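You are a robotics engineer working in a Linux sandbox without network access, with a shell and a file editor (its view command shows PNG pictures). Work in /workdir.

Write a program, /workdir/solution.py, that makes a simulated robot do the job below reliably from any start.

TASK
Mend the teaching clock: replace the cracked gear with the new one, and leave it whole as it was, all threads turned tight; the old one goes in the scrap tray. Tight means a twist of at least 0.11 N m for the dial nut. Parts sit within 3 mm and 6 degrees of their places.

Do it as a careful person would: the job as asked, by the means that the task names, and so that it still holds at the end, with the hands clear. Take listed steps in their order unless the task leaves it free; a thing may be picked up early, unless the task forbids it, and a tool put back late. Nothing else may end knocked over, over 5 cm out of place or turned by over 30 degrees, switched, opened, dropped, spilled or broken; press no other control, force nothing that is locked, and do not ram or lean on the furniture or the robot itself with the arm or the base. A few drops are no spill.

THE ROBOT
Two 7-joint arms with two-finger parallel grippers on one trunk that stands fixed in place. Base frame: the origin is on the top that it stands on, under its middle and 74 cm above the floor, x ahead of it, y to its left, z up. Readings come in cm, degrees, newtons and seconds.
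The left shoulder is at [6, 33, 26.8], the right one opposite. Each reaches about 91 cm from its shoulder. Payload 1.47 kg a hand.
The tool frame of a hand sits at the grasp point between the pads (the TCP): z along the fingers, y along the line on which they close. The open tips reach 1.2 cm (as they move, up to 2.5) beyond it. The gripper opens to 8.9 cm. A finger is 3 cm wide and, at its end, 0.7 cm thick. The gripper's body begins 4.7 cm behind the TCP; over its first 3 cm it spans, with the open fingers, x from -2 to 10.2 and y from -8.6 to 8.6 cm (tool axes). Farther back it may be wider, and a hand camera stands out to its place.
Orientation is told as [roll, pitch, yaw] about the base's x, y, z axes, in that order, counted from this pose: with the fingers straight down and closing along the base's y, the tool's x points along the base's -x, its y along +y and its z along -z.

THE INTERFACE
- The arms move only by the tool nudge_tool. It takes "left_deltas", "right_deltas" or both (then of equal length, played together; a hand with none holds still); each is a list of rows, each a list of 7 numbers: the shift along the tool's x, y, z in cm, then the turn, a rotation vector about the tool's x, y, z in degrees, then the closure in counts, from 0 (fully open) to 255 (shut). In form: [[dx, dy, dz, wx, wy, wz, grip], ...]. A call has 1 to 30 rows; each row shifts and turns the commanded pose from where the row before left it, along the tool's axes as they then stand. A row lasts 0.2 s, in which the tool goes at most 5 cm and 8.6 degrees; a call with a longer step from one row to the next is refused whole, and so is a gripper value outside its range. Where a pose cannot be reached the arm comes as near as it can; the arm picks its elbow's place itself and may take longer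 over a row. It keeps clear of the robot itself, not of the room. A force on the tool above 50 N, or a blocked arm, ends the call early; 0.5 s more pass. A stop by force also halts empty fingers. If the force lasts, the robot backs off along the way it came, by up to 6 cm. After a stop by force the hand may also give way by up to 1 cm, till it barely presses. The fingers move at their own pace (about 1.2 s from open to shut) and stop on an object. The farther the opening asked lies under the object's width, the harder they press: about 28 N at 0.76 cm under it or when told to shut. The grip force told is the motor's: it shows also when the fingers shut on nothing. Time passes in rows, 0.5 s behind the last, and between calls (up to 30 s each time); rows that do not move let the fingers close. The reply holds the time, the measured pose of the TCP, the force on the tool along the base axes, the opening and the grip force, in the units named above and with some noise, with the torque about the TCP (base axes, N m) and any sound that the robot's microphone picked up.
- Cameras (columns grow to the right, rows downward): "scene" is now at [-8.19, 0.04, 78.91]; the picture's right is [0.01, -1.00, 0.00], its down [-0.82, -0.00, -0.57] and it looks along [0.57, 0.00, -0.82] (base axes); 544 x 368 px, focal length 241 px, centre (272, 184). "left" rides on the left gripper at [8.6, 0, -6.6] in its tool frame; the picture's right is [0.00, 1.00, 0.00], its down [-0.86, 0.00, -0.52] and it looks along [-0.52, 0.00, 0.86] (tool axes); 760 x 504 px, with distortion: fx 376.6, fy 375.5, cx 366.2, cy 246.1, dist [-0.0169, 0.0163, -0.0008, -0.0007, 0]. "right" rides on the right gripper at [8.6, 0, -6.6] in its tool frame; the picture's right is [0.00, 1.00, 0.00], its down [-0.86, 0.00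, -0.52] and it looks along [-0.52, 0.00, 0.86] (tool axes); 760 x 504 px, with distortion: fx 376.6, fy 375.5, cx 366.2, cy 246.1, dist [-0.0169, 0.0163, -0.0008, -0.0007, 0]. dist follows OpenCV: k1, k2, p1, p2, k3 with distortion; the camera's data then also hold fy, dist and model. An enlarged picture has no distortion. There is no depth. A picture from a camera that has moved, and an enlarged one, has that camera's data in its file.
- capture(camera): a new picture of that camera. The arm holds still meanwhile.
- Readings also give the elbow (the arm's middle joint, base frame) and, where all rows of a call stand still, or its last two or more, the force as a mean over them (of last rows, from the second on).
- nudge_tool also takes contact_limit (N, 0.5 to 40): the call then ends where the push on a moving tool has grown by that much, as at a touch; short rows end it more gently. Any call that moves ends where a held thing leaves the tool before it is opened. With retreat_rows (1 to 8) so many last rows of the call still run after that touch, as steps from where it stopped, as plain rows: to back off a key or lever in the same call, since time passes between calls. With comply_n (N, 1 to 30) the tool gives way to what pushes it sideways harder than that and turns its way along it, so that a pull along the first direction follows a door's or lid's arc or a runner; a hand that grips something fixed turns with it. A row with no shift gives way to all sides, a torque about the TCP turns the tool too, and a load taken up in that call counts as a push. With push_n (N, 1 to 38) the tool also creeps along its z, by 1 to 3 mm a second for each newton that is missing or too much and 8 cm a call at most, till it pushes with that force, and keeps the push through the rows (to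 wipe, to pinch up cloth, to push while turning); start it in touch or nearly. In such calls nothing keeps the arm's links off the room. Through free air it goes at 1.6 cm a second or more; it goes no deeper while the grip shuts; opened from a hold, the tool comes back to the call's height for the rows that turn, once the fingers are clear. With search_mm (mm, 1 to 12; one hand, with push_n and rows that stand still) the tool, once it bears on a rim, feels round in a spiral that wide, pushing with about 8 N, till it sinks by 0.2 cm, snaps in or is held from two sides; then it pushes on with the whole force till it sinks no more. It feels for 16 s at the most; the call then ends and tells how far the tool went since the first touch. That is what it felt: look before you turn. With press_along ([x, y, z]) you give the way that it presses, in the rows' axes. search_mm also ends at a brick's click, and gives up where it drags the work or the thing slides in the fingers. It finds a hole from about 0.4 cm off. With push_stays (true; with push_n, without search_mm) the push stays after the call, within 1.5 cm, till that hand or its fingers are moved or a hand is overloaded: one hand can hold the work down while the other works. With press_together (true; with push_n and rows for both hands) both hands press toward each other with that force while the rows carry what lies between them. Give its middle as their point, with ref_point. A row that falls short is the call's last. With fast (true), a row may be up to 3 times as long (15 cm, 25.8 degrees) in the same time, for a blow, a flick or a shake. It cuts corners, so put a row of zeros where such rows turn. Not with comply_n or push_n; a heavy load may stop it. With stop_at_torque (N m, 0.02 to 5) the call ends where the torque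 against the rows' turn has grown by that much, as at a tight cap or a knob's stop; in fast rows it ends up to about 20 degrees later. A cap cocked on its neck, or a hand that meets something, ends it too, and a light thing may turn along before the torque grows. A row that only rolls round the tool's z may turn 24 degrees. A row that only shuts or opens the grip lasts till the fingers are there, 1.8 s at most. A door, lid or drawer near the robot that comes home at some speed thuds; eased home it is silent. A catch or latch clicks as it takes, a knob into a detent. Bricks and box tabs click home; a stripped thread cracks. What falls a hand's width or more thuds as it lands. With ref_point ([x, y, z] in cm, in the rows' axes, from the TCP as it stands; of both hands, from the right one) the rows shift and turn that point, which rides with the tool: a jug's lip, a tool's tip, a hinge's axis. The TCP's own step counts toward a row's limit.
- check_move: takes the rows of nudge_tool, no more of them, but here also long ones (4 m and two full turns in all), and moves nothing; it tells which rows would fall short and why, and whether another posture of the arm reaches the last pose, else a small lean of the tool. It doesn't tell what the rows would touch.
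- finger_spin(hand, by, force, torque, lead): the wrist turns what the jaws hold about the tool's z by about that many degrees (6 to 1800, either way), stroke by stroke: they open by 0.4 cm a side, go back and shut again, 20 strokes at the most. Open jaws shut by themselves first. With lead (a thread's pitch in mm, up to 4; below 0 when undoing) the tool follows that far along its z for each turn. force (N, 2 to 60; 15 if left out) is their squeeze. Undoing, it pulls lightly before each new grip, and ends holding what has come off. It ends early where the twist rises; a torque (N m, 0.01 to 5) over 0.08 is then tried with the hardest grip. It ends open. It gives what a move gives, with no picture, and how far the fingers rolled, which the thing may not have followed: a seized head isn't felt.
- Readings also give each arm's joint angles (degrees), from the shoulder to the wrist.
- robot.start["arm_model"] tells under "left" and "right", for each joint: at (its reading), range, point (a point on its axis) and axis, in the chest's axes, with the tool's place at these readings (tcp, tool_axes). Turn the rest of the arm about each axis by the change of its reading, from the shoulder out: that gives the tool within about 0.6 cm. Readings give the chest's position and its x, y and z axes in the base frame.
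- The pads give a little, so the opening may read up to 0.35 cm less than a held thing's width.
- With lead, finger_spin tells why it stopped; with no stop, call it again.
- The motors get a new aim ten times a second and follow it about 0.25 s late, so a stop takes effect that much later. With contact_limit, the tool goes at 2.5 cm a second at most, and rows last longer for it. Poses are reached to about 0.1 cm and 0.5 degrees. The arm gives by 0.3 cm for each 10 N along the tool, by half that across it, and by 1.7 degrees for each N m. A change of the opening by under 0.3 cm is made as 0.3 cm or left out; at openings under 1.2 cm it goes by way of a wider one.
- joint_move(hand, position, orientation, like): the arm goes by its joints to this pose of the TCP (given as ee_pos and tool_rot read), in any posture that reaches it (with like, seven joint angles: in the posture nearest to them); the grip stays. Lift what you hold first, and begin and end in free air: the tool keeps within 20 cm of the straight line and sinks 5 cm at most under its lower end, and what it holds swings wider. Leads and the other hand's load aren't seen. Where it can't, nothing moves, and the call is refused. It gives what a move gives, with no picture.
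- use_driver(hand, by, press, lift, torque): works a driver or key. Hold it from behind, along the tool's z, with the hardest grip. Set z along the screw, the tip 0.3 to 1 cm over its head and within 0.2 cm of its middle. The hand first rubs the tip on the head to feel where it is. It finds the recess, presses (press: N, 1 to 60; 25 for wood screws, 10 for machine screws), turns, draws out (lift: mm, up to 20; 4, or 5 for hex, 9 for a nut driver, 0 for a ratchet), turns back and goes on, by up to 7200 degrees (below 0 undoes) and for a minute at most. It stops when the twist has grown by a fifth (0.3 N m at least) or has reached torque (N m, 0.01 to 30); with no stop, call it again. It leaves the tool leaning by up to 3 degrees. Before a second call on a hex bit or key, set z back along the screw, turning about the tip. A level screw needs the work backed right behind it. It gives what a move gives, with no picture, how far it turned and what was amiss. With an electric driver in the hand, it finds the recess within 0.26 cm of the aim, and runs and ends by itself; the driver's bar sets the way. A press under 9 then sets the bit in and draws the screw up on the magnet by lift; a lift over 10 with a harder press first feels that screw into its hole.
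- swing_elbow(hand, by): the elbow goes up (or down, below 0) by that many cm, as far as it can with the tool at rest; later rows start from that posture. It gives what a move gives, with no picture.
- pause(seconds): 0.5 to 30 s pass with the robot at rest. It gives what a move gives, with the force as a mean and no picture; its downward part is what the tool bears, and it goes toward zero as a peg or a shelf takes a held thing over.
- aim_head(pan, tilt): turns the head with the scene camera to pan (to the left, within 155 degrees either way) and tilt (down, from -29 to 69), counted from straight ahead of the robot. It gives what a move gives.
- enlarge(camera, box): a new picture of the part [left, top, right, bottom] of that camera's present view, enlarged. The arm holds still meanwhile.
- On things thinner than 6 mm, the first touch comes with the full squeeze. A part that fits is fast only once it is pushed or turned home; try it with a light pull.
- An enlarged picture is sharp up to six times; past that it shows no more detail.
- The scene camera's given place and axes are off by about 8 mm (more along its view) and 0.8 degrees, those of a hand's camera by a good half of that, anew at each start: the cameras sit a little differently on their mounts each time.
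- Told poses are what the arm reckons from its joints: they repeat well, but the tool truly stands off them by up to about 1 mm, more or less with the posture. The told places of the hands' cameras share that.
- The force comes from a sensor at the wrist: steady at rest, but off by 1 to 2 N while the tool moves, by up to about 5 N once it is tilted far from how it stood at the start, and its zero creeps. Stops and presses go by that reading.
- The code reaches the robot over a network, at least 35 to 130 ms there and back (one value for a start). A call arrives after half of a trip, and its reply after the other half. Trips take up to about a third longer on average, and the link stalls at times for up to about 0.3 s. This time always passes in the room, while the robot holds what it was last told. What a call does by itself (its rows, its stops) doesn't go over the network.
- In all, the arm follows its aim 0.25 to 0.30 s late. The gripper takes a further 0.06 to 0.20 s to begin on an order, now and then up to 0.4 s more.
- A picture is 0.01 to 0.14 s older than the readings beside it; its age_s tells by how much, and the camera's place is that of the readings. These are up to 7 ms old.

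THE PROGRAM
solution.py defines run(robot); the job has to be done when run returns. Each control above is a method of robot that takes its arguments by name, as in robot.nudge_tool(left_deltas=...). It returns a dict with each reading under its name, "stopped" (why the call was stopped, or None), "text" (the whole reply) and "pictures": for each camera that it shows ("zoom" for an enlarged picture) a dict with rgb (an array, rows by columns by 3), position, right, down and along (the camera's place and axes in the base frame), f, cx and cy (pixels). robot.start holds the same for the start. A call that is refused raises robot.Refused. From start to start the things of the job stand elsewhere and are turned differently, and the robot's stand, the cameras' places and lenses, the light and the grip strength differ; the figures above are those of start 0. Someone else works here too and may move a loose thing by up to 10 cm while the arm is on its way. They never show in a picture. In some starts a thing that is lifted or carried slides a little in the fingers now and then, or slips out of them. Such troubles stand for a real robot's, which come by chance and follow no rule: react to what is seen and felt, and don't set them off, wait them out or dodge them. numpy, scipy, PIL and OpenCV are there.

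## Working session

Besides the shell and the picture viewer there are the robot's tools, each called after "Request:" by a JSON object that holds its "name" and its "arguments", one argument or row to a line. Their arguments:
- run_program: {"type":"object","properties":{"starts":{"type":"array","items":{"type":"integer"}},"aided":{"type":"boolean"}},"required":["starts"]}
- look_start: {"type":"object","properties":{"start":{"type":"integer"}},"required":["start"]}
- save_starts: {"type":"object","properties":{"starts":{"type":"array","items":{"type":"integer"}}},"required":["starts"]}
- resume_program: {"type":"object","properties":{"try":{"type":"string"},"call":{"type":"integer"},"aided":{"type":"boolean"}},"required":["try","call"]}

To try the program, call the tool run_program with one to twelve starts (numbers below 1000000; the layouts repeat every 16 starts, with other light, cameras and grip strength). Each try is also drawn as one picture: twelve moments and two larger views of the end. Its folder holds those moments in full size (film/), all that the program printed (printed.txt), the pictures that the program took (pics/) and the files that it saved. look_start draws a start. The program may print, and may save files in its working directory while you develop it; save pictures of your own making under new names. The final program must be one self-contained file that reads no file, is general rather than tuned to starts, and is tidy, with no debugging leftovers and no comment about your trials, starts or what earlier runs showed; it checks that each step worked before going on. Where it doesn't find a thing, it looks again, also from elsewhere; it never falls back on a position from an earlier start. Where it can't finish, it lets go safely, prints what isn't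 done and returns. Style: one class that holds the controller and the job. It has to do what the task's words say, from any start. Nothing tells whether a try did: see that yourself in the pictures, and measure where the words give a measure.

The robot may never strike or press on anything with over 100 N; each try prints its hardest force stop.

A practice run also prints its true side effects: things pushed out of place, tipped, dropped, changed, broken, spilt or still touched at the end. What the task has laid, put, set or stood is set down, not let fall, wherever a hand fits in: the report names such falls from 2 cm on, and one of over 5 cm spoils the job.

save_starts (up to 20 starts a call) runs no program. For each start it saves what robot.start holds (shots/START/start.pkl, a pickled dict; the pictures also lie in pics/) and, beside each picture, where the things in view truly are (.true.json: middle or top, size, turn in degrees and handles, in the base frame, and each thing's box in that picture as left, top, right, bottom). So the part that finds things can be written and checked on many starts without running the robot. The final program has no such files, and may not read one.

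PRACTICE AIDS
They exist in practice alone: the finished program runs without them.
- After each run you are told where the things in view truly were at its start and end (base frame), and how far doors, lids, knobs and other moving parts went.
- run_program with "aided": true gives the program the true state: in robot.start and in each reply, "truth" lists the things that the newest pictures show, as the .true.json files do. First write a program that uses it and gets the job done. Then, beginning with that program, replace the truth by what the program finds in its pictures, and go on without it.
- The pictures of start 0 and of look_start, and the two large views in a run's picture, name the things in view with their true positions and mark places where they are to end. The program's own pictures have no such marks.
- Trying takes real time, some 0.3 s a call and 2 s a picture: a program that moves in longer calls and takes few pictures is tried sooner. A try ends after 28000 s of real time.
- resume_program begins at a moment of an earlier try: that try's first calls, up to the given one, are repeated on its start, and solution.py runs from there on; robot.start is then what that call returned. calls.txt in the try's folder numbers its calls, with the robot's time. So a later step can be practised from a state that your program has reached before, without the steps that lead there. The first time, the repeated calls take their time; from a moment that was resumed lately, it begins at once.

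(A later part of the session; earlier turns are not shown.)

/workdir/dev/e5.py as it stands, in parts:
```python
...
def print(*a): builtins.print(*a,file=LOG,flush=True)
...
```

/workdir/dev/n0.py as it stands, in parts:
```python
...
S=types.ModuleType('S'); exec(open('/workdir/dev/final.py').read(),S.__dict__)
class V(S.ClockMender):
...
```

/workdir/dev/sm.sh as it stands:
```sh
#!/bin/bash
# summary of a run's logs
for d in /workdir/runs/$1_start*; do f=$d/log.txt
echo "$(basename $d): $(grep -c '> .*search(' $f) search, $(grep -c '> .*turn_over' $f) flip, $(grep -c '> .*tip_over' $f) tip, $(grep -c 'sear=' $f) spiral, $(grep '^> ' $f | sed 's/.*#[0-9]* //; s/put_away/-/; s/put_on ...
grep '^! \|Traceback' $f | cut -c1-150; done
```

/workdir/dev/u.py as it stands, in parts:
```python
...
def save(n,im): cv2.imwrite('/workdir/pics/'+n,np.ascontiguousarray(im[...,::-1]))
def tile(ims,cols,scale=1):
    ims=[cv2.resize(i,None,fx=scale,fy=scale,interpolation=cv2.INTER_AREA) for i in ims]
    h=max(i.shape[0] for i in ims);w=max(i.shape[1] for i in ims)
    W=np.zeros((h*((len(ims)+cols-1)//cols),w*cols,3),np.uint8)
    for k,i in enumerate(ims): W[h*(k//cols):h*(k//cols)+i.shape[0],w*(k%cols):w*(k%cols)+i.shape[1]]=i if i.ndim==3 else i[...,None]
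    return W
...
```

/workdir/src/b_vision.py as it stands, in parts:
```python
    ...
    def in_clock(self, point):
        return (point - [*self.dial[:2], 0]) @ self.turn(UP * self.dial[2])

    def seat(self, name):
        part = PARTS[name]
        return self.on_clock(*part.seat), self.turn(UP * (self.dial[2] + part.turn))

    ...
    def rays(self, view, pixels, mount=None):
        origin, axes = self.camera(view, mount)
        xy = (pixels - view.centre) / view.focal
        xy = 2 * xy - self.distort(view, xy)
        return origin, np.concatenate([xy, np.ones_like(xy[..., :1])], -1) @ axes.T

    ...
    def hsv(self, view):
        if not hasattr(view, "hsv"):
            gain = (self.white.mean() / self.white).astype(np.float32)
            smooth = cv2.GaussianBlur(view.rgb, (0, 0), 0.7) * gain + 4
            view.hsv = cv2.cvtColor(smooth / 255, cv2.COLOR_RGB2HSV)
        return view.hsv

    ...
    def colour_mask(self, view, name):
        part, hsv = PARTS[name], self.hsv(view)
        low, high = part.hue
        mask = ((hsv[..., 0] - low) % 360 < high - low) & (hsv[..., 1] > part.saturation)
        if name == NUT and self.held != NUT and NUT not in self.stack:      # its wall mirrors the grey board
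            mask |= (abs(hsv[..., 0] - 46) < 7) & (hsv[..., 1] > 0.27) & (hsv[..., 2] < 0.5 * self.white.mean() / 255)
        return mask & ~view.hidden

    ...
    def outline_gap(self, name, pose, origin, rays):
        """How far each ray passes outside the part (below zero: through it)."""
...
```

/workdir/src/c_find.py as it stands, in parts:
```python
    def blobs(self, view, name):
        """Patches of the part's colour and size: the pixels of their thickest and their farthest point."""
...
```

Request:
{"name": "run_program", "arguments": {
  "starts": [92,93,94,95,96,97,98,99,100,104,105,107],
  "aided": true
}}

```text
start 92: the program ran to its end; ended at 466 s after 316 calls; force stops 0; side effects: none; picture: runs/035_start92/film.png
truly, at the start (base frame, cm): teaching clock dial middle [36.9, 2.8, 4.5], turned 135.0 degrees; new gear middle [28.9, 20.9, 1.9], turned 135.0 degrees; hour hand middle [35.9, 3.8, 4.9], turned 135.0 degrees; minute hand middle [34.0, 0.0, 6.3], turned -135.0 degrees; dial nut middle [36.9, 2.8, 7.8], turned 135.0 degrees; cracked gear middle [39.9, 5.8, 3.9], turned 135.0 degrees; scrap tray top [48.1, -19.9, 1.2], turned 135.0 degrees; leaflet middle [21.6, -24.4, 13.3], turned 136.0 degrees; scrap tray middle [48.1, -19.9, 1.9], turned 135.0 degrees; clock lesson board middle [36.9, 2.8, 0.9], turned 135.0 degrees
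truly, at the end (base frame, cm): teaching clock dial middle [36.9, 2.9, 4.5], turned 135.0 degrees; new gear middle [39.9, 5.8, 3.9], turned 134.0 degrees; hour hand middle [35.9, 3.9, 4.9], turned 135.0 degrees; minute hand middle [34.0, 0.1, 6.3], turned -137.0 degrees; dial nut middle [36.9, 2.9, 7.8], turned 173.0 degrees; cracked gear middle [48.0, -19.7, 2.3], turned 136.0 degrees; scrap tray top [48.1, -19.9, 1.2], turned 135.0 degrees; clock lesson board middle [36.9, 2.8, 0.9], turned 135.0 degrees; leaflet middle [21.6, -24.4, 13.3], turned 136.0 degrees; scrap tray middle [48.1, -19.9, 1.9], turned 135.0 degrees
The clock is mended; the nut took 0.19 N m.

start 93: the program ran to its end; ended at 472 s after 311 calls; force stops 0; side effects: none; picture: runs/035_start93/film.png
truly, at the start (base frame, cm): teaching clock dial middle [57.3, -20.7, 4.5], turned 8.0 degrees; new gear middle [76.6, -25.2, 1.9], turned 8.0 degrees; hour hand middle [58.8, -20.5, 4.9], turned 8.0 degrees; minute hand middle [56.8, -16.7, 6.3], turned 98.0 degrees; dial nut middle [57.3, -20.7, 7.8], turned 8.0 degrees; cracked gear middle [57.9, -24.9, 3.9], turned 8.0 degrees; scrap tray top [32.5, -15.9, 1.2], turned 8.0 degrees; clock lesson board middle [57.3, -20.7, 0.9], turned 8.0 degrees; leaflet middle [33.2, 14.6, 13.3], turned -14.0 degrees; scrap tray middle [32.5, -15.9, 1.9], turned 8.0 degrees
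truly, at the end (base frame, cm): teaching clock dial middle [57.3, -20.7, 4.5], turned 7.0 degrees; new gear middle [57.9, -24.9, 3.9], turned 12.0 degrees; hour hand middle [58.8, -20.4, 4.9], turned 10.0 degrees; minute hand middle [56.9, -16.7, 6.3], turned 96.0 degrees; dial nut middle [57.3, -20.7, 7.8], turned -113.0 degrees; cracked gear middle [32.6, -16.0, 2.3], turned 10.0 degrees; scrap tray top [32.5, -15.9, 1.2], turned 8.0 degrees; clock lesson board middle [57.4, -20.7, 0.9], turned 8.0 degrees; scrap tray middle [32.5, -15.9, 1.9], turned 8.0 degrees; leaflet middle [33.2, 14.6, 13.3], turned -14.0 degrees
The clock is mended; the nut took 0.19 N m.

start 94: the program ran to its end; ended at 625 s after 374 calls; force stops 0; side effects: none; picture: runs/035_start94/film.png
truly, at the start (base frame, cm): teaching clock dial middle [55.1, 5.6, 4.5], turned 50.0 degrees; new gear middle [72.5, 15.2, 1.9], turned 50.0 degrees; hour hand middle [56.1, 6.7, 4.9], turned 50.0 degrees; minute hand middle [52.0, 8.2, 6.3], turned 140.0 degrees; dial nut middle [55.1, 5.6, 7.8], turned 50.0 degrees; cracked gear middle [58.3, 2.9, 3.9], turned 50.0 degrees; scrap tray top [33.5, -7.5, 1.2], turned 50.0 degrees; leaflet middle [21.6, 20.9, 13.3], turned 54.0 degrees; scrap tray middle [33.5, -7.5, 1.9], turned 50.0 degrees; clock lesson board middle [55.1, 5.6, 0.9], turned 50.0 degrees
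truly, at the end (base frame, cm): teaching clock dial middle [55.1, 5.6, 4.5], turned 49.0 degrees; new gear middle [58.4, 2.8, 3.9], turned 47.0 degrees; hour hand middle [56.0, 6.7, 4.9], turned 50.0 degrees; minute hand middle [52.0, 8.2, 6.3], turned 140.0 degrees; dial nut middle [55.1, 5.6, 7.8], turned 12.0 degrees; cracked gear middle [33.2, -7.7, 2.3], turned 50.0 degrees; scrap tray top [33.6, -7.5, 1.2], turned 50.0 degrees; clock lesson board middle [55.2, 5.6, 0.9], turned 50.0 degrees; scrap tray middle [33.6, -7.5, 1.9], turned 50.0 degrees; leaflet middle [21.7, 20.8, 13.3], turned 54.0 degrees
The clock is mended; the nut took 0.18 N m.

start 95: the program ran to its end; ended at 510 s after 335 calls; force stops 0; side effects: none; picture: runs/035_start95/film.png
truly, at the start (base frame, cm): teaching clock dial middle [55.6, 6.0, 4.5], turned 48.0 degrees; new gear middle [73.1, 15.2, 1.9], turned 48.0 degrees; hour hand middle [56.5, 7.1, 4.9], turned 48.0 degrees; minute hand middle [52.5, 8.7, 6.3], turned 138.0 degrees; dial nut middle [55.6, 6.0, 7.8], turned 48.0 degrees; cracked gear middle [58.7, 3.3, 3.9], turned 48.0 degrees; scrap tray top [33.6, -6.6, 1.2], turned 48.0 degrees; leaflet middle [20.6, 24.7, 13.3], turned 46.0 degrees; clock lesson board middle [55.6, 6.0, 0.9], turned 48.0 degrees; scrap tray middle [33.6, -6.6, 1.9], turned 48.0 degrees
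truly, at the end (base frame, cm): teaching clock dial middle [55.6, 6.0, 4.5], turned 48.0 degrees; new gear middle [58.7, 3.2, 3.9], turned 48.0 degrees; hour hand middle [56.5, 7.1, 4.9], turned 49.0 degrees; minute hand middle [52.5, 8.6, 6.3], turned 139.0 degrees; dial nut middle [55.6, 6.0, 7.8], turned 11.0 degrees; cracked gear middle [33.5, -6.3, 2.3], turned 49.0 degrees; scrap tray top [33.6, -6.6, 1.2], turned 48.0 degrees; clock lesson board middle [55.6, 6.0, 0.9], turned 48.0 degrees; scrap tray middle [33.6, -6.6, 1.9], turned 48.0 degrees; leaflet middle [20.6, 24.7, 13.3], turned 46.0 degrees
The clock is mended; the nut took 0.18 N m.

start 96: the program ran to its end; ended at 439 s after 285 calls; force stops 0; side effects: none; picture: runs/035_start96/film.png
truly, at the start (base frame, cm): teaching clock dial middle [46.6, -6.0, 4.5], turned 41.0 degrees; new gear middle [65.2, 0.8, 1.9], turned 41.0 degrees; hour hand middle [47.7, -5.1, 4.9], turned 41.0 degrees; minute hand middle [43.9, -2.9, 6.3], turned 131.0 degrees; dial nut middle [46.6, -6.0, 7.8], turned 41.0 degrees; cracked gear middle [49.3, -9.2, 3.9], turned 41.0 degrees; scrap tray top [23.2, -15.6, 1.2], turned 41.0 degrees; leaflet middle [21.7, 22.0, 13.3], turned 51.0 degrees; clock lesson board middle [46.6, -6.0, 0.9], turned 41.0 degrees; scrap tray middle [23.2, -15.6, 1.9], turned 41.0 degrees
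truly, at the end (base frame, cm): teaching clock dial middle [46.6, -6.0, 4.5], turned 41.0 degrees; new gear middle [49.3, -9.2, 3.9], turned 39.0 degrees; hour hand middle [47.7, -5.1, 4.9], turned 41.0 degrees; minute hand middle [44.0, -3.0, 6.3], turned 130.0 degrees; dial nut middle [46.6, -6.0, 7.8], turned -59.0 degrees; cracked gear middle [23.3, -15.7, 2.3], turned 42.0 degrees; scrap tray top [23.2, -15.6, 1.2], turned 41.0 degrees; clock lesson board middle [46.6, -6.0, 0.9], turned 41.0 degrees; scrap tray middle [23.2, -15.6, 1.9], turned 41.0 degrees; leaflet middle [21.7, 22.0, 13.3], turned 51.0 degrees
The clock is mended; the nut took 0.19 N m.

start 97: the program ran to its end; ended at 443 s after 290 calls; force stops 0; side effects: none; picture: runs/035_start97/film.png
truly, at the start (base frame, cm): teaching clock dial middle [49.4, -5.8, 4.5], turned 91.0 degrees; new gear middle [56.0, 12.8, 1.9], turned 91.0 degrees; hour hand middle [49.3, -4.3, 4.9], turned 91.0 degrees; minute hand middle [45.3, -5.9, 6.3], turned -179.0 degrees; dial nut middle [49.4, -5.8, 7.8], turned 91.0 degrees; cracked gear middle [53.6, -5.7, 3.9], turned 91.0 degrees; scrap tray top [41.8, -29.9, 1.2], turned 91.0 degrees; scrap tray middle [41.8, -29.9, 1.9], turned 91.0 degrees; leaflet middle [20.8, 0.8, 13.3], turned 91.0 degrees; clock lesson board middle [49.4, -5.8, 0.9], turned 91.0 degrees
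truly, at the end (base frame, cm): teaching clock dial middle [49.4, -5.8, 4.5], turned 91.0 degrees; new gear middle [53.6, -5.7, 3.9], turned 91.0 degrees; hour hand middle [49.4, -4.3, 4.9], turned 91.0 degrees; minute hand middle [45.3, -5.8, 6.3], turned 180.0 degrees; dial nut middle [49.4, -5.8, 7.8], turned -89.0 degrees; cracked gear middle [41.8, -29.9, 2.3], turned 91.0 degrees; scrap tray top [41.8, -29.9, 1.2], turned 91.0 degrees; clock lesson board middle [49.4, -5.8, 0.9], turned 91.0 degrees; leaflet middle [20.8, 0.8, 13.3], turned 91.0 degrees; scrap tray middle [41.8, -29.9, 1.9], turned 91.0 degrees
The clock is mended; the nut took 0.18 N m.

start 98: the program ran to its end; ended at 439 s after 281 calls; force stops 0; side effects: none; picture: runs/035_start98/film.png
truly, at the start (base frame, cm): teaching clock dial middle [51.1, -21.6, 4.5], turned -1.0 degrees; new gear middle [69.5, -28.9, 1.9], turned -1.0 degrees; hour hand middle [52.5, -21.7, 4.9], turned -1.0 degrees; minute hand middle [51.2, -17.6, 6.3], turned 89.0 degrees; dial nut middle [51.1, -21.6, 7.8], turned -1.0 degrees; cracked gear middle [51.0, -25.8, 3.9], turned -1.0 degrees; scrap tray top [27.2, -13.3, 1.2], turned -1.0 degrees; leaflet middle [34.2, 11.7, 13.3], turned -8.0 degrees; clock lesson board middle [51.1, -21.6, 0.9], turned -1.0 degrees; scrap tray middle [27.2, -13.3, 1.9], turned -1.0 degrees
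truly, at the end (base frame, cm): teaching clock dial middle [51.1, -21.7, 4.5], turned -1.0 degrees; new gear middle [51.0, -25.9, 3.9], turned 0.0 degrees; hour hand middle [52.5, -21.7, 4.9], turned -1.0 degrees; minute hand middle [51.3, -17.6, 6.3], turned 87.0 degrees; dial nut middle [51.1, -21.7, 7.8], turned -124.0 degrees; cracked gear middle [27.3, -13.4, 2.3], turned -1.0 degrees; scrap tray top [27.2, -13.3, 1.2], turned -1.0 degrees; clock lesson board middle [51.1, -21.6, 0.9], turned -1.0 degrees; scrap tray middle [27.2, -13.3, 1.9], turned -1.0 degrees; leaflet middle [34.2, 11.7, 13.3], turned -8.0 degrees
The clock is mended; the nut took 0.18 N m.

start 99: the program ran to its end; ended at 575 s after 364 calls; force stops 0; side effects: none; picture: runs/035_start99/film.png
truly, at the start (base frame, cm): teaching clock dial middle [40.2, 2.2, 4.5], turned 137.0 degrees; new gear middle [31.4, 20.0, 1.9], turned 137.0 degrees; hour hand middle [39.1, 3.2, 4.9], turned 137.0 degrees; minute hand middle [37.4, -0.7, 6.3], turned -133.0 degrees; dial nut middle [40.2, 2.2, 7.8], turned 137.0 degrees; cracked gear middle [43.1, 5.3, 3.9], turned 137.0 degrees; scrap tray top [52.3, -20.0, 1.2], turned 137.0 degrees; scrap tray middle [52.3, -20.0, 1.9], turned 137.0 degrees; clock lesson board middle [40.2, 2.2, 0.9], turned 137.0 degrees
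truly, at the end (base frame, cm): teaching clock dial middle [40.1, 2.2, 4.5], turned 137.0 degrees; new gear middle [43.0, 5.3, 3.9], turned 138.0 degrees; hour hand middle [39.1, 3.2, 4.9], turned 137.0 degrees; minute hand middle [37.4, -0.8, 6.3], turned -133.0 degrees; dial nut middle [40.1, 2.2, 7.8], turned 96.0 degrees; cracked gear middle [52.3, -20.3, 2.3], turned 138.0 degrees; scrap tray top [52.3, -20.0, 1.2], turned 137.0 degrees; clock lesson board middle [40.2, 2.2, 0.9], turned 137.0 degrees; scrap tray middle [52.3, -20.0, 1.9], turned 137.0 degrees
The clock is mended; the nut took 0.19 N m.

start 100: the program ran to its end; ended at 417 s after 295 calls; force stops 0; side effects: none; picture: runs/035_start100/film.png
truly, at the start (base frame, cm): teaching clock dial middle [51.9, -20.4, 4.5], turned 4.0 degrees; new gear middle [70.8, -26.1, 1.9], turned 4.0 degrees; hour hand middle [53.3, -20.3, 4.9], turned 4.0 degrees; minute hand middle [51.6, -16.3, 6.3], turned 94.0 degrees; dial nut middle [51.9, -20.4, 7.8], turned 4.0 degrees; cracked gear middle [52.2, -24.6, 3.9], turned 4.0 degrees; scrap tray top [27.4, -14.0, 1.2], turned 4.0 degrees; leaflet middle [37.6, 9.7, 13.3], turned -3.0 degrees; clock lesson board middle [51.9, -20.4, 0.9], turned 4.0 degrees; scrap tray middle [27.4, -14.0, 1.9], turned 4.0 degrees
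truly, at the end (base frame, cm): teaching clock dial middle [51.9, -20.4, 4.5], turned 4.0 degrees; new gear middle [52.1, -24.5, 3.9], turned 6.0 degrees; hour hand middle [53.3, -20.3, 4.9], turned 4.0 degrees; minute hand middle [51.6, -16.3, 6.3], turned 93.0 degrees; dial nut middle [51.9, -20.4, 7.8], turned -127.0 degrees; cracked gear middle [27.4, -14.1, 2.3], turned 4.0 degrees; scrap tray top [27.4, -14.0, 1.2], turned 4.0 degrees; clock lesson board middle [51.9, -20.4, 0.9], turned 4.0 degrees; scrap tray middle [27.4, -14.0, 1.9], turned 4.0 degrees; leaflet middle [37.6, 9.7, 13.3], turned -3.0 degrees
The clock is mended; the nut took 0.18 N m.

start 104: the program ran to its end; ended at 402 s after 280 calls; force stops 0; side effects: none; picture: runs/035_start104/film.png
truly, at the start (base frame, cm): teaching clock dial middle [44.9, 2.2, 4.5], turned 49.0 degrees; new gear middle [62.2, 11.7, 1.9], turned 49.0 degrees; hour hand middle [45.8, 3.3, 4.9], turned 49.0 degrees; minute hand middle [41.8, 4.8, 6.3], turned 139.0 degrees; dial nut middle [44.9, 2.2, 7.8], turned 49.0 degrees; cracked gear middle [48.1, -0.6, 3.9], turned 49.0 degrees; scrap tray top [23.2, -10.9, 1.2], turned 49.0 degrees; leaflet middle [28.5, 30.5, 13.3], turned 46.0 degrees; clock lesson board middle [44.9, 2.2, 0.9], turned 49.0 degrees
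truly, at the end (base frame, cm): teaching clock dial middle [44.9, 2.2, 4.5], turned 49.0 degrees; new gear middle [48.1, -0.6, 3.9], turned 49.0 degrees; hour hand middle [45.8, 3.3, 4.9], turned 51.0 degrees; minute hand middle [42.1, 5.1, 6.2], turned 133.0 degrees; dial nut middle [43.4, -2.3, 3.4], turned -47.0 degrees; cracked gear middle [23.1, -10.7, 2.3], turned 51.0 degrees; scrap tray top [23.2, -10.9, 1.2], turned 49.0 degrees; clock lesson board middle [44.9, 2.2, 0.9], turned 49.0 degrees; leaflet middle [28.5, 30.5, 13.3], turned 46.0 degrees
Not finished: the dial nut is nowhere to be seen. Not mounted rightly: dial nut. The cracked gear is in the tray.

start 105: the program ran to its end; ended at 590 s after 362 calls; force stops 0; side effects: none; picture: runs/035_start105/film.png
truly, at the start (base frame, cm): teaching clock dial middle [54.3, 2.6, 4.5], turned 46.0 degrees; hour hand middle [55.8, 2.5, 4.9], turned -6.0 degrees; minute hand middle [57.5, 5.1, 6.3], turned 38.0 degrees; dial nut middle [54.3, 2.6, 7.8], turned 46.0 degrees; cracked gear middle [57.3, -0.3, 3.9], turned 46.0 degrees; scrap tray top [31.8, -9.0, 1.2], turned 46.0 degrees; scrap tray middle [31.8, -9.0, 1.9], turned 46.0 degrees; clock lesson board middle [54.3, 2.6, 0.9], turned 46.0 degrees; leaflet middle [76.4, 14.5, 10.1], turned -174.0 degrees
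truly, at the end (base frame, cm): teaching clock dial middle [54.4, 2.6, 4.5], turned 46.0 degrees; new gear middle [57.4, -0.4, 3.9], turned 51.0 degrees; hour hand middle [55.3, 3.6, 4.9], turned 46.0 degrees; minute hand middle [51.4, 5.3, 6.3], turned 137.0 degrees; dial nut middle [54.4, 2.6, 7.8], turned 4.0 degrees; cracked gear middle [31.7, -9.0, 2.3], turned 48.0 degrees; leaflet middle [76.3, 14.2, 10.1], turned -175.0 degrees; clock lesson board middle [54.4, 2.6, 0.9], turned 46.0 degrees; scrap tray middle [31.9, -9.0, 1.9], turned 46.0 degrees
The clock is mended; the nut took 0.19 N m.

start 107: the program ran to its end; ended at 574 s after 349 calls; force stops 0; side effects: none; picture: runs/035_start107/film.png
truly, at the start (base frame, cm): teaching clock dial middle [46.0, -5.5, 4.5], turned 40.0 degrees; scrap tray top [22.4, -14.8, 1.2], turned 40.0 degrees; leaflet middle [43.8, -10.8, 10.0], turned 45.0 degrees; scrap tray middle [22.4, -14.8, 1.9], turned 40.0 degrees; clock lesson board middle [45.9, -5.5, 0.9], turned 40.0 degrees
truly, at the end (base frame, cm): teaching clock dial middle [46.0, -5.6, 4.5], turned 40.0 degrees; new gear middle [48.7, -8.8, 3.9], turned 38.0 degrees; hour hand middle [47.1, -4.7, 4.9], turned 39.0 degrees; minute hand middle [43.4, -2.5, 6.3], turned 130.0 degrees; dial nut middle [46.0, -5.6, 7.8], turned 8.0 degrees; cracked gear middle [22.4, -14.9, 2.3], turned 41.0 degrees; scrap tray top [22.4, -14.8, 1.2], turned 40.0 degrees; leaflet middle [43.2, -10.6, 10.1], turned 47.0 degrees; scrap tray middle [22.4, -14.8, 1.9], turned 40.0 degrees
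The clock is mended; the nut took 0.19 N m.
```

```bash
cd /workdir; dev/sm.sh 035; grep -n "put_on(dial nut" runs/035_start104/log.txt; awk '/put_on\(dial nut/{f=1} f' runs/035_start104/log.txt | cut -c1-210 | head -120
```

```text
035_start100: 0 search, 0 flip, 0 tip, 0 spiral, -nut -minute -hour -cracked +new +hour +minute +nut withdraw  twist 0.180  wall 1398
035_start104: 1 search, 0 flip, 0 tip, 1 spiral, -nut -minute -hour -cracked +new +hour +minute +nut note_loss +nut withdraw   wall 1041
! put_on Slipped('a part slipped out of the fingers')
! put_on Trouble('the dial nut is nowhere to be seen')
035_start105: 1 search, 0 flip, 0 tip, 2 spiral, -nut -minute note_loss -minute note_loss -minute -hour -cracked +new +hour +minute +nut withdraw  twist 0.190  wall 2174
! put_away Slipped('a part slipped out of the fingers')
! put_away Slipped('the minute hand has fallen back on its pin')
035_start107: 0 search, 0 flip, 0 tip, 1 spiral, -nut -minute -hour -cracked +new +hour +minute +nut withdraw  twist 0.190  wall 2205
035_start92: 0 search, 0 flip, 0 tip, 0 spiral, -nut -minute -hour -cracked +new +hour +minute +nut withdraw  twist 0.000 twist 0.190  wall 1728
035_start93: 0 search, 0 flip, 0 tip, 1 spiral, -nut -minute -hour -cracked +new +hour +minute +nut withdraw  twist 0.190  wall 1594
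035_start94: 1 search, 0 flip, 0 tip, 12 spiral, -nut -minute -hour -cracked +new +hour +minute note_block park +minute +nut withdraw  twist 0.180  wall 2120
! put_on Blocked('the arm was stopped: stopped in row 5 (left hand): the arm was blocked (upper arm on something outside); the commanded pose is now t
035_start95: 1 search, 0 flip, 0 tip, 3 spiral, -nut -minute -hour -cracked +new +hour +minute +nut withdraw  twist 0.180  wall 1736
035_start96: 0 search, 0 flip, 0 tip, 1 spiral, -nut -minute -hour -cracked +new +hour +minute +nut withdraw  twist 0.190  wall 1516
035_start97: 0 search, 0 flip, 0 tip, 0 spiral, -nut -minute -hour -cracked +new +hour +minute +nut withdraw  twist 0.180  wall 1607
035_start98: 0 search, 0 flip, 0 tip, 0 spiral, -nut -minute -hour -cracked +new +hour +minute +nut withdraw  twist 0.180  wall 1401
035_start99: 3 search, 0 flip, 0 tip, 1 spiral, -nut -minute note_loss -minute -hour -cracked +new +hour +minute note_loss +minute +nut withdraw  twist 0.190  wall 1940
! put_away Slipped('a part slipped out of the fingers')
! put_on Slipped('a part slipped out of the fingers')
310:> t=298 #218 put_on(dial nut)
331:> t=320 #229 put_on(dial nut)
> t=298 #218 put_on(dial nut)
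 > t=298 #218 approach(dial nut,<0.00 0.00 7.20|0.0 0.0 0.0>)
  . #219 t=300.4 n1  <-0.02 -0.08 13.23|-179.7 -0.1 -89.5> roll -1 F[0.0, 0.8, 0.0] Mz 0.01 op 4.22 ql30,12,10,119,-3,49,1  
  . #220 t=302.2 n6  <-16.24 -1.71 13.20|-178.7 -1.5 -104.4> roll 1 F[0.2, 0.7, 0.0] Mz -0.01 op 4.22 ql41,18,17,112,-9,50,8  
  . #221 t=305.6 n14 cont=6 <-16.36 -1.70 6.46|-179.2 -1.3 -104.4> roll 2 F[-0.1, 0.7, -0.1] Mz 0.01 op 4.22 ql42,25,16,114,-11,41,10  
  = look_for(dial nut,v45,<-16.20 -1.88 0.82|-1.6 0.7 45.5>,(0.60,0.60,0.04,2)) (<-16.23 -1.91 0.83|0.5 0.8 46.4>,0.98)
 = approach grasp(r0 w2.7 (0, 0, 0.25) c0 o4.1 hold[0.  0.  2.8][-180.    0. -150.])
 > t=306 #222 close_on(dial nut,grasp(r0 w2.7 (0, 0, 0.25) c0 o4.1 hold[0.  0.  2.8][-180.    0. -150.]))
  . #223 t=307.3 n1  <-16.10 -1.93 6.10|179.3 -0.7 -103.9> roll 2 F[-0.3, 0.8, -0.1] Mz 0.01 op 4.22 ql40,26,16,113,-10,41,8  
  . #224 t=310.1 n7 cont=5 <-16.27 -1.90 3.68|179.0 -0.3 -103.4> roll 2 F[-0.2, 0.7, 0.0] Mz 0.00 op 4.22 ql41,29,16,113,-10,39,9  
  . #225 t=311.5 n1  <-16.24 -1.90 3.66|179.0 -0.3 -103.4> roll 2 F[0.2, 1.0, 0.4] Mz 0.00 op 2.77 ql41,29,16,113,-10,39,9  
 = close_on True
 > t=312 #225 lift()
  . #226 t=312.9 n4 cont=7 <-16.26 -1.87 4.83|179.0 -0.3 -103.4> roll 2 F[-0.3, 0.7, -0.6] Mz 0.00 op 2.77 ql41,28,16,113,-10,40,9  
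  . #227 t=314.2 n3  <-16.24 -1.84 13.28|179.0 -0.3 -103.4> roll 2 F[-0.3, 0.8, -0.5] Mz 0.01 op 2.77 ql39,19,18,110,-6,52,6  
 > t=314 #227 screw_on()
  . #228 t=318.8 n20  <-0.02 -0.07 13.18|180.0 0.2 56.8> roll 145 F[-0.3, 0.6, 0.2] Mz 0.00 op 0.00 ql43,12,-5,119,2,49,144 STOP the held thing left the tool; the comm 
 ! screw_on Slipped('a part slipped out of the fingers')
! put_on Slipped('a part slipped out of the fingers')
> t=319 #228 note_loss()
 . #229 t=320.4 n1  <-0.02 -0.07 13.15|180.0 0.1 56.7> roll 145 F[-0.2, 0.5, 0.0] Mz -0.01 op 3.99 ql43,12,-5,119,2,49,144  
> t=320 #229 put_on(dial nut)
 > t=320 #229 approach(dial nut,<0.00 0.00 7.20|0.0 0.0 0.0>)
  > t=320 #229 locate(dial nut)
   > t=320 #229 search(dial nut)
    . #230 t=324.6 n18  <0.08 -3.32 22.02|-179.9 -0.2 -87.9> roll 0 F[-0.1, 0.7, 0.2] Mz 0.01 op 8.85 ql30,12,9,104,-2,64,2  
    . #232 t=325.9 n3  <-4.69 -1.52 15.08|179.9 0.2 -93.5> roll -0 F[-0.2, 0.5, 0.4] Mz 0.00 op 8.85 ql33,13,11,114,-3,53,2  
    . #235 t=329.6 n14  <-4.31 -0.98 14.87|179.7 0.1 17.1> roll 110 F[-0.1, 0.6, 0.1] Mz -0.01 op 8.85 ql42,12,1,116,-0,52,110  
    . #238 t=335.9 n27  <-5.04 -1.03 14.86|180.0 0.1 156.4> roll -110 F[-0.1, 0.8, 0.1] Mz 0.00 op 8.85 ql24,13,22,115,-6,53,-105  
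    = any_pose(dial nut,((v47,v48,v),(v49,v50,v),(v51,v52,v))) (<-3.97 -2.49 4.87|24.3 0.0 -44.9>,0.53)
    . #241 t=345.1 n29  <2.58 1.75 22.16|-179.9 0.1 35.2> roll 120 F[-0.3, 0.8, 0.0] Mz -0.01 op 8.85 ql30,3,6,115,-0,62,120  
    . #243 t=346.7 n4  <0.46 -5.99 14.92|-179.6 -0.3 21.9> roll 110 F[-0.2, 0.8, 0.1] Mz 0.01 op 8.85 ql32,21,8,102,-4,57,112  
    . #246 t=350.3 n14  <0.18 -6.48 15.03|179.8 0.0 -88.1> roll -0 F[-0.3, 0.9, -0.1] Mz 0.01 op 8.85 ql18,23,23,102,-10,57,7  
    . #248 t=354.0 n14  <-0.26 -5.96 15.06|-179.9 0.1 161.6> roll -110 F[-0.1, 0.7, -0.1] Mz 0.01 op 8.85 ql4,26,41,103,-20,58,-97  
    = any_pose(dial nut,((v54,v55,v),(v57,v58,v))) (<-0.08 -6.00 3.41|22.2 -0.0 -179.9>,0.65)
    . #251 t=361.9 n27  <-0.97 0.08 15.10|179.8 0.1 20.9> roll 110 F[-0.4, 0.6, 0.0] Mz 0.00 op 8.85 ql27,10,13,118,-3,52,112  
    . #254 t=365.5 n14  <-1.31 -0.58 14.91|180.0 0.0 -89.6> roll -0 F[-0.2, 0.7, -0.2] Mz 0.00 op 8.85 ql18,12,23,117,-6,52,4  
    . #257 t=369.2 n14  <-1.76 -0.02 15.07|179.9 0.1 159.7> roll -110 F[-0.2, 0.8, 0.1] Mz 0.01 op 8.85 ql7,12,35,118,-9,52,-104  
    = any_pose(dial nut,((v59,v60,v),(v61,v62,v),(v63,v64,v))) (<-3.95 -2.70 5.23|81.3 0.0 132.2>,0.46)
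    . #260 t=373.2 n3  <-2.79 1.64 21.99|-179.9 -0.1 148.9> roll -120 F[0.2, 0.5, -0.1] Mz -0.01 op 8.85 ql5,3,37,115,-2,62,-118  
    . #262 t=375.7 n9  <-25.78 -1.34 30.01|179.8 0.1 154.7> roll -90 F[0.0, 1.0, -0.1] Mz 0.00 op 8.85 ql31,23,44,82,-16,82,-80  
    . #264 t=381.1 n23  <-13.78 -5.45 29.91|179.8 0.2 -12.2> roll 90 F[-0.2, 0.5, -0.1] Mz 0.00 op 8.85 ql40,18,16,84,-5,79,93  
    . #266 t=384.2 n12  <21.85 -1.34 30.19|-179.8 -0.1 24.7> roll 90 F[-0.1, 0.7, -0.1] Mz 0.01 op 8.85 ql17,17,-2,83,0,80,90  
    . #268 t=386.7 n9  <0.53 -1.53 14.94|-179.8 -0.2 22.9> roll 110 F[-0.2, 0.5, 0.1] Mz 0.01 op 8.85 ql32,13,7,114,-2,53,112  
    . #271 t=390.4 n14  <0.17 -2.14 14.83|-180.0 -0.4 -88.3> roll -0 F[-0.2, 0.7, -0.2] Mz 0.01 op 8.85 ql21,14,19,113,-6,53,4  
    . #273 t=393.9 n14  <-0.19 -1.66 15.00|179.9 -0.3 161.7> roll -110 F[-0.1, 0.7, -0.1] Mz 0.01 op 8.85 ql8,15,32,114,-10,54,-103  
    = any_pose(dial nut,((v69,v70,v),(v72,v73,v))) (<-0.26 -5.63 2.99|33.3 0.0 -12.3>,0.63)
    . #276 t=398.5 n7  <9.68 -5.24 30.04|-179.9 0.2 -168.4> roll -90 F[0.0, 0.6, 0.0] Mz 0.00 op 8.85 ql7,18,26,84,-8,80,-85  
   ! search Trouble('the dial nut is nowhere to be seen')
  ! locate Trouble('the dial nut is nowhere to be seen')
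 ! approach Trouble('the dial nut is nowhere to be seen')
! put_on Trouble('the dial nut is nowhere to be seen')
> t=398 #277 withdraw()
 . #278 t=400.2 n1  <9.69 -5.25 30.09|-179.8 0.2 -168.4> roll -90 F[-0.3, 0.6, -0.1] Mz 0.01 op 4.56 ql7,18,26,84,-8,80,-85  
 . #279 t=401.2 n2  <9.68 -5.25 32.89|-179.7 0.2 -168.5> roll -90 F[-0.3, 0.6, -0.3] Mz 0.01 op 4.56 ql8,18,26,79,-8,84,-85  
 . #280 t=402.4 n2  <8.49 0.71 32.94|-179.7 0.2 -168.4> roll -90 F[-0.4, 0.7, 0.1] Mz 0.01 op 4.56 ql4,4,26,96,-2,80,-88  
 > t=402 #280 return_leaflet()
wall 1041
```

View /workdir/runs/035_start104/film.png

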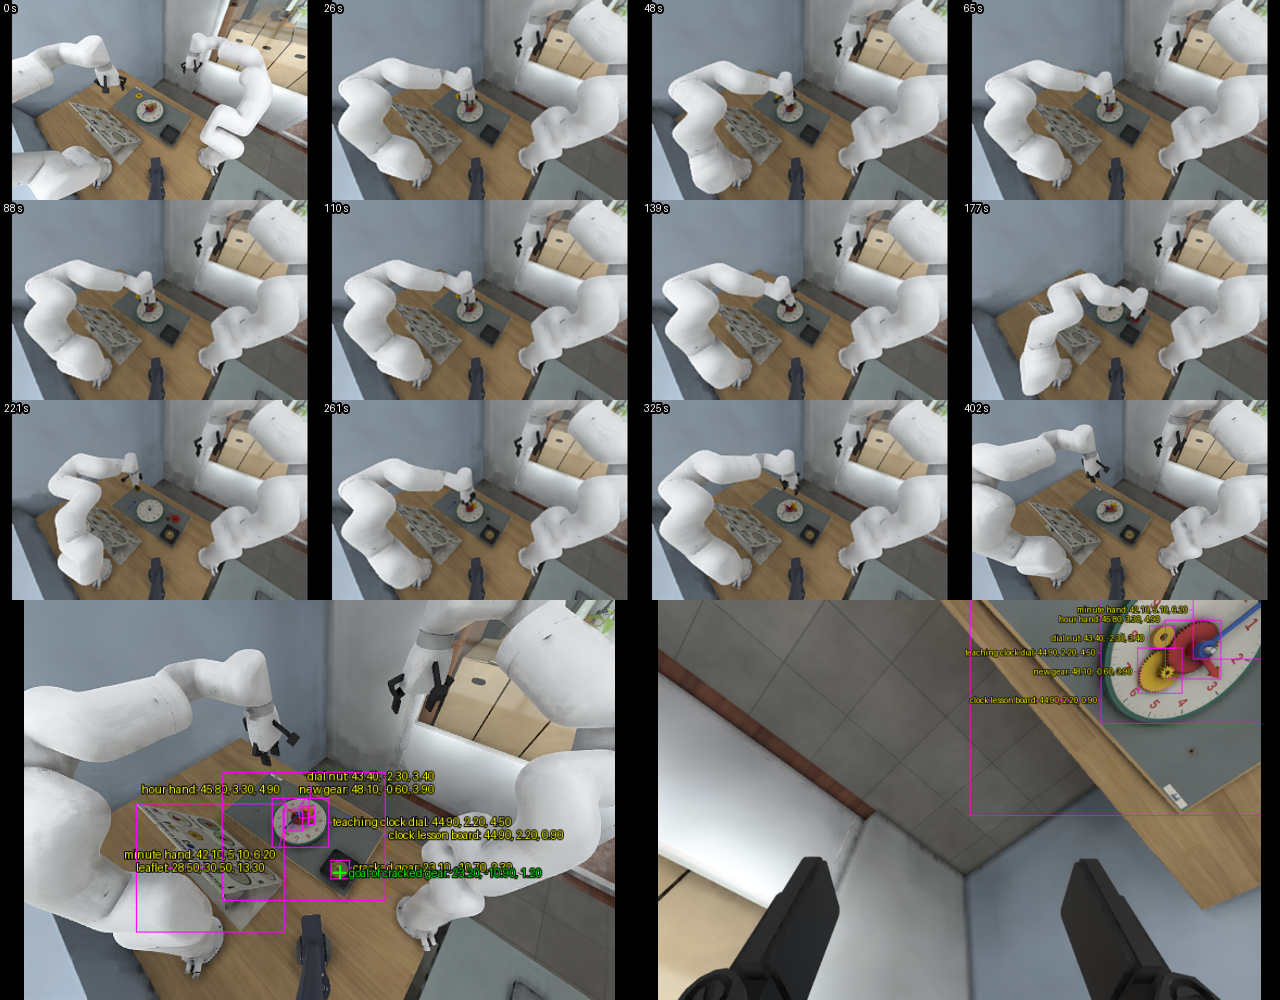

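```bash
cd /workdir/dev; cat sv.py; cat n0.py; export OMP_NUM_THREADS=1; python sv.py c.png 3 0.62 035_start104:46,47,48,49,50,51,52,53,56
```

```text
# show views: sv.py out cols scale run:idx,idx run:idx
from u import *
import sys
ims=[]
for a in sys.argv[4:]:
    r,ix=a.split(':'); L=load(r)
    for i in ix.split(','):
        im=L[int(i)]['picture']['rgb'].copy(); cv2.putText(im,r[4:]+' v'+i,(5,25),0,.8,(255,255,0),2); ims.append(im)
save(sys.argv[1],tile(ims,int(sys.argv[2]),float(sys.argv[3])))
from u import *
import sys,time,types
S=types.ModuleType('S'); exec(open('/workdir/dev/final.py').read(),S.__dict__)
class V(S.ClockMender):
    def __init__(s,run):
        s.L=load(run); st=int(run.split('start')[1])%16
        S.ClockMender.__init__(s,types.SimpleNamespace(start=pickle.load(open(f'/workdir/shots/{st}/start.pkl','rb'))))
    def tool(s): return s._t
    def reading(s,k): return s._o
    def v(s,i):
        l=s.L[i]; s._t=l['tool']; s._o=l['opening']; s.dial=l['dial']; s.mount=l['mount']; s.white=l['white']; s.hand=l['hand']
        return s.view_of(l['picture'],l['on_hand'])
    def f(s,x):
        e=Rot.from_matrix(s.turn(-S.UP*s.dial[2])@x[1]).as_euler('xyz',degrees=True)
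        return "<%.2f %.2f %.2f|%.0f %.1f %.0f>"%(*s.in_clock(x[0]),*e)
    def tr(s,i,n):
        t=[t for t in (s.L[i]['truth'] or []) if t['name']==n and 'centre' in t]
        return t[0] if t else None
    def draw(s,v,n,pose,col=(255,255,0),im=None):
        im=v.rgb.astype(np.uint8).copy() if im is None else im
        r,c=np.mgrid[:im.shape[0],:im.shape[1]].reshape(2,-1); o,d=s.rays(v,np.c_[c,r].astype(float))
        m=(s.outline_gap(n,pose,o,d)<0).reshape(im.shape[:2]).astype(np.uint8)
        im[(cv2.dilate(m,np.ones((3,3)))-m)>0]=col; return im
```

View /workdir/pics/c.png

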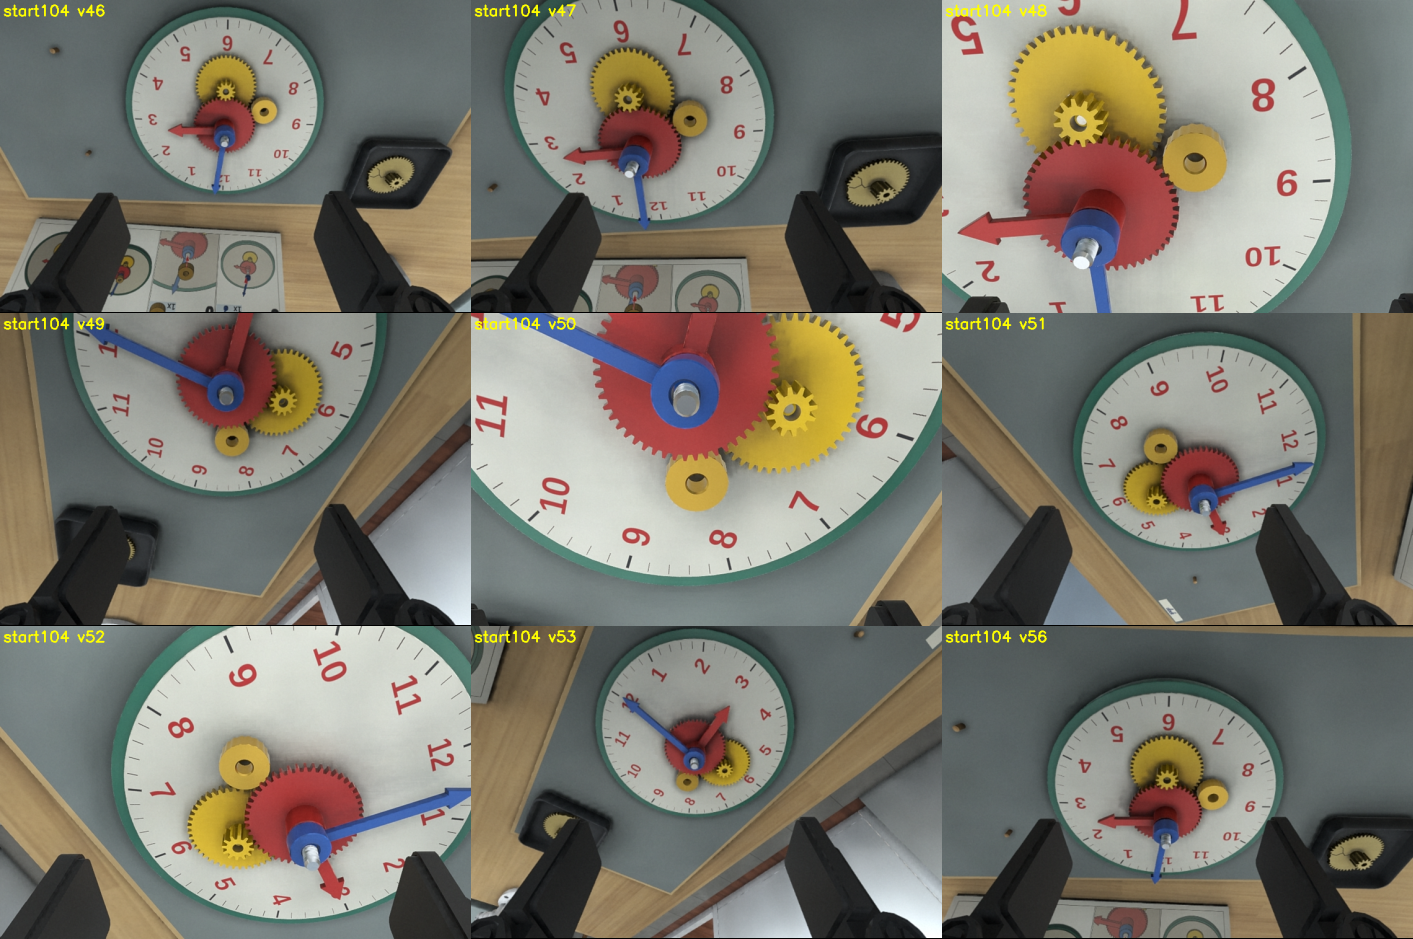

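```bash
cd /workdir/dev; export OMP_NUM_THREADS=1; cat > n50.py <<'E'
from n0 import *
m=V('035_start104'); ims=[]
for i in (46,48,51,52):
    v=m.v(i); h=m.hsv(v); m.stack=[S.NEW_GEAR,S.HOUR,S.MINUTE]
    mask=m.colour_mask(v,S.NUT)
    hue=cv2.applyColorMap(np.clip((h[...,0]-34)/18*255,0,255).astype(np.uint8),cv2.COLORMAP_JET)[...,::-1]*mask[...,None]
    sat=cv2.applyColorMap(np.clip((h[...,1]-.45)/.45*255,0,255).astype(np.uint8),cv2.COLORMAP_JET)[...,::-1]*mask[...,None]
    ims+=[v.rgb.astype(np.uint8),hue.astype(np.uint8),sat.astype(np.uint8)]
    print(i,[(m.in_clock(b.spot).round(1),round(b.misfit,2)) for b in m.blobs(v,S.NUT)])
save('c.png',tile(ims,3,.6))
# hue of nut and gear in the final check of each run
import glob,os
for d in sorted(glob.glob('/workdir/runs/035_*')+glob.glob('/workdir/runs/031_*')):
    r=os.path.basename(d)
    if r=='035_start104': continue
    m=V(r); i=len(m.L)-1; v=m.v(i); h=m.hsv(v); m.stack=list(S.MENDED)
    rr,cc=np.mgrid[:504:2,:760:2].reshape(2,-1); o,dd=m.rays(v,np.c_[cc,rr].astype(float)); out=[]
    g={n:m.outline_gap(n,m.seat(n),o,dd) for n in S.MENDED}
    for n,sel in ((S.NUT,g[S.NUT]<-.15),(S.NEW_GEAR,(g[S.NEW_GEAR]<-.4)&(g[S.NUT]>.3))):
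        sel=sel&m.colour_mask(v,S.NUT)[rr,cc]
        x=h[rr[sel],cc[sel]]
        out.append('%s n%d hue %s sat %s'%(n[:4],len(x),np.percentile(x[:,0],[5,50,95]).round(1),np.percentile(x[:,1],[5,50,95]).round(2)) if len(x) else '')
    print(r,*out)
E
python n50.py
```

```text
46 [(array([-4.7, -1.2,  1.8]), np.float64(0.11))]
48 [(array([-4.2, -0.9,  1.8]), np.float64(0.1))]
51 [(array([-0. , -5.9,  1.8]), np.float64(0.37))]
52 [(array([ 0. , -5.9,  1.8]), np.float64(0.38))]
031_start80 dial n751 hue [27.6 42.1 42.7] sat [0.59 0.61 0.79] new  n2249 hue [40.4 45.  46.2] sat [0.6  0.66 0.73]
031_start81 dial n856 hue [26.8 41.6 43. ] sat [0.6  0.63 0.81] new  n2356 hue [40.1 44.3 46. ] sat [0.6  0.67 0.78]
031_start82 dial n963 hue [28.6 42.8 44. ] sat [0.56 0.64 0.68] new  n502 hue [39.4 45.4 46.3] sat [0.67 0.73 0.85]
031_start83 dial n769 hue [28.3 42.6 42.9] sat [0.59 0.62 0.84] new  n2370 hue [40.1 45.3 46.1] sat [0.61 0.67 0.78]
031_start84 dial n773 hue [27.1 42.4 43.9] sat [0.58 0.65 0.7 ] new  n475 hue [39.6 45.4 46.4] sat [0.68 0.73 0.85]
031_start85 dial n802 hue [29.1 42.6 43.5] sat [0.57 0.64 0.69] new  n644 hue [39.3 45.4 46.7] sat [0.67 0.74 0.84]
031_start86 dial n747 hue [28.6 41.3 42.7] sat [0.58 0.64 0.72] new  n884 hue [39.9 45.  46.5] sat [0.68 0.75 0.86]
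031_start87 dial n799 hue [29.8 41.4 43.2] sat [0.58 0.68 0.73] new  n585 hue [38.2 45.5 46.9] sat [0.7  0.75 0.86]
031_start88 dial n877 hue [27.8 42.3 42.7] sat [0.59 0.62 0.83] new  n2611 hue [40.4 45.2 46.1] sat [0.61 0.67 0.76]
031_start89 dial n888 hue [27.9 42.5 43.2] sat [0.6  0.63 0.83] new  n2448 hue [40.3 44.9 46.3] sat [0.61 0.68 0.79]
031_start90 dial n664 hue [27.4 41.4 42. ] sat [0.56 0.64 0.71] new  n649 hue [37.4 45.1 46.4] sat [0.66 0.74 0.86]
031_start91 dial n964 hue [27.9 42.2 42.9] sat [0.6  0.63 0.81] new  n2650 hue [39.7 44.  45.6] sat [0.6  0.66 0.79]
035_start100 dial n856 hue [28.  41.8 42.8] sat [0.6  0.67 0.72] new  n596 hue [39.1 45.  45.9] sat [0.69 0.75 0.86]
035_start105 dial n915 hue [28.3 42.  42.6] sat [0.6  0.62 0.8 ] new  n2524 hue [40.4 44.4 45.9] sat [0.6  0.67 0.76]
035_start107 dial n761 hue [28.1 42.4 43. ] sat [0.6  0.62 0.85] new  n2473 hue [40.7 44.9 46.3] sat [0.62 0.67 0.76]
035_start92 dial n921 hue [28.1 42.5 43.1] sat [0.59 0.63 0.82] new  n2738 hue [40.4 45.3 46.5] sat [0.64 0.73 0.79]
035_start93 dial n828 hue [26.6 41.4 42.4] sat [0.59 0.65 0.74] new  n959 hue [37.7 45.1 46.3] sat [0.69 0.76 0.87]
035_start94 dial n1026 hue [27.9 42.2 42.9] sat [0.59 0.62 0.79] new  n2621 hue [41.  45.3 46.4] sat [0.61 0.69 0.8 ]
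035_start95 dial n815 hue [28.1 42.3 43. ] sat [0.59 0.63 0.81] new  n2211 hue [40.7 45.  46.5] sat [0.62 0.69 0.78]
035_start96 dial n813 hue [27.  41.1 42.6] sat [0.59 0.66 0.74] new  n814 hue [38.  44.8 46.1] sat [0.67 0.76 0.85]
035_start97 dial n866 hue [27.1 41.5 42.8] sat [0.61 0.63 0.81] new  n2262 hue [40.4 44.2 45.4] sat [0.61 0.68 0.78]
035_start98 dial n850 hue [28.9 43.2 44.6] sat [0.61 0.67 0.72] new  n438 hue [39.8 45.3 46.7] sat [0.7  0.75 0.79]
035_start99 dial n952 hue [28.2 42.4 43.1] sat [0.59 0.63 0.86] new  n3144 hue [40.1 45.5 46.6] sat [0.63 0.68 0.73]
```

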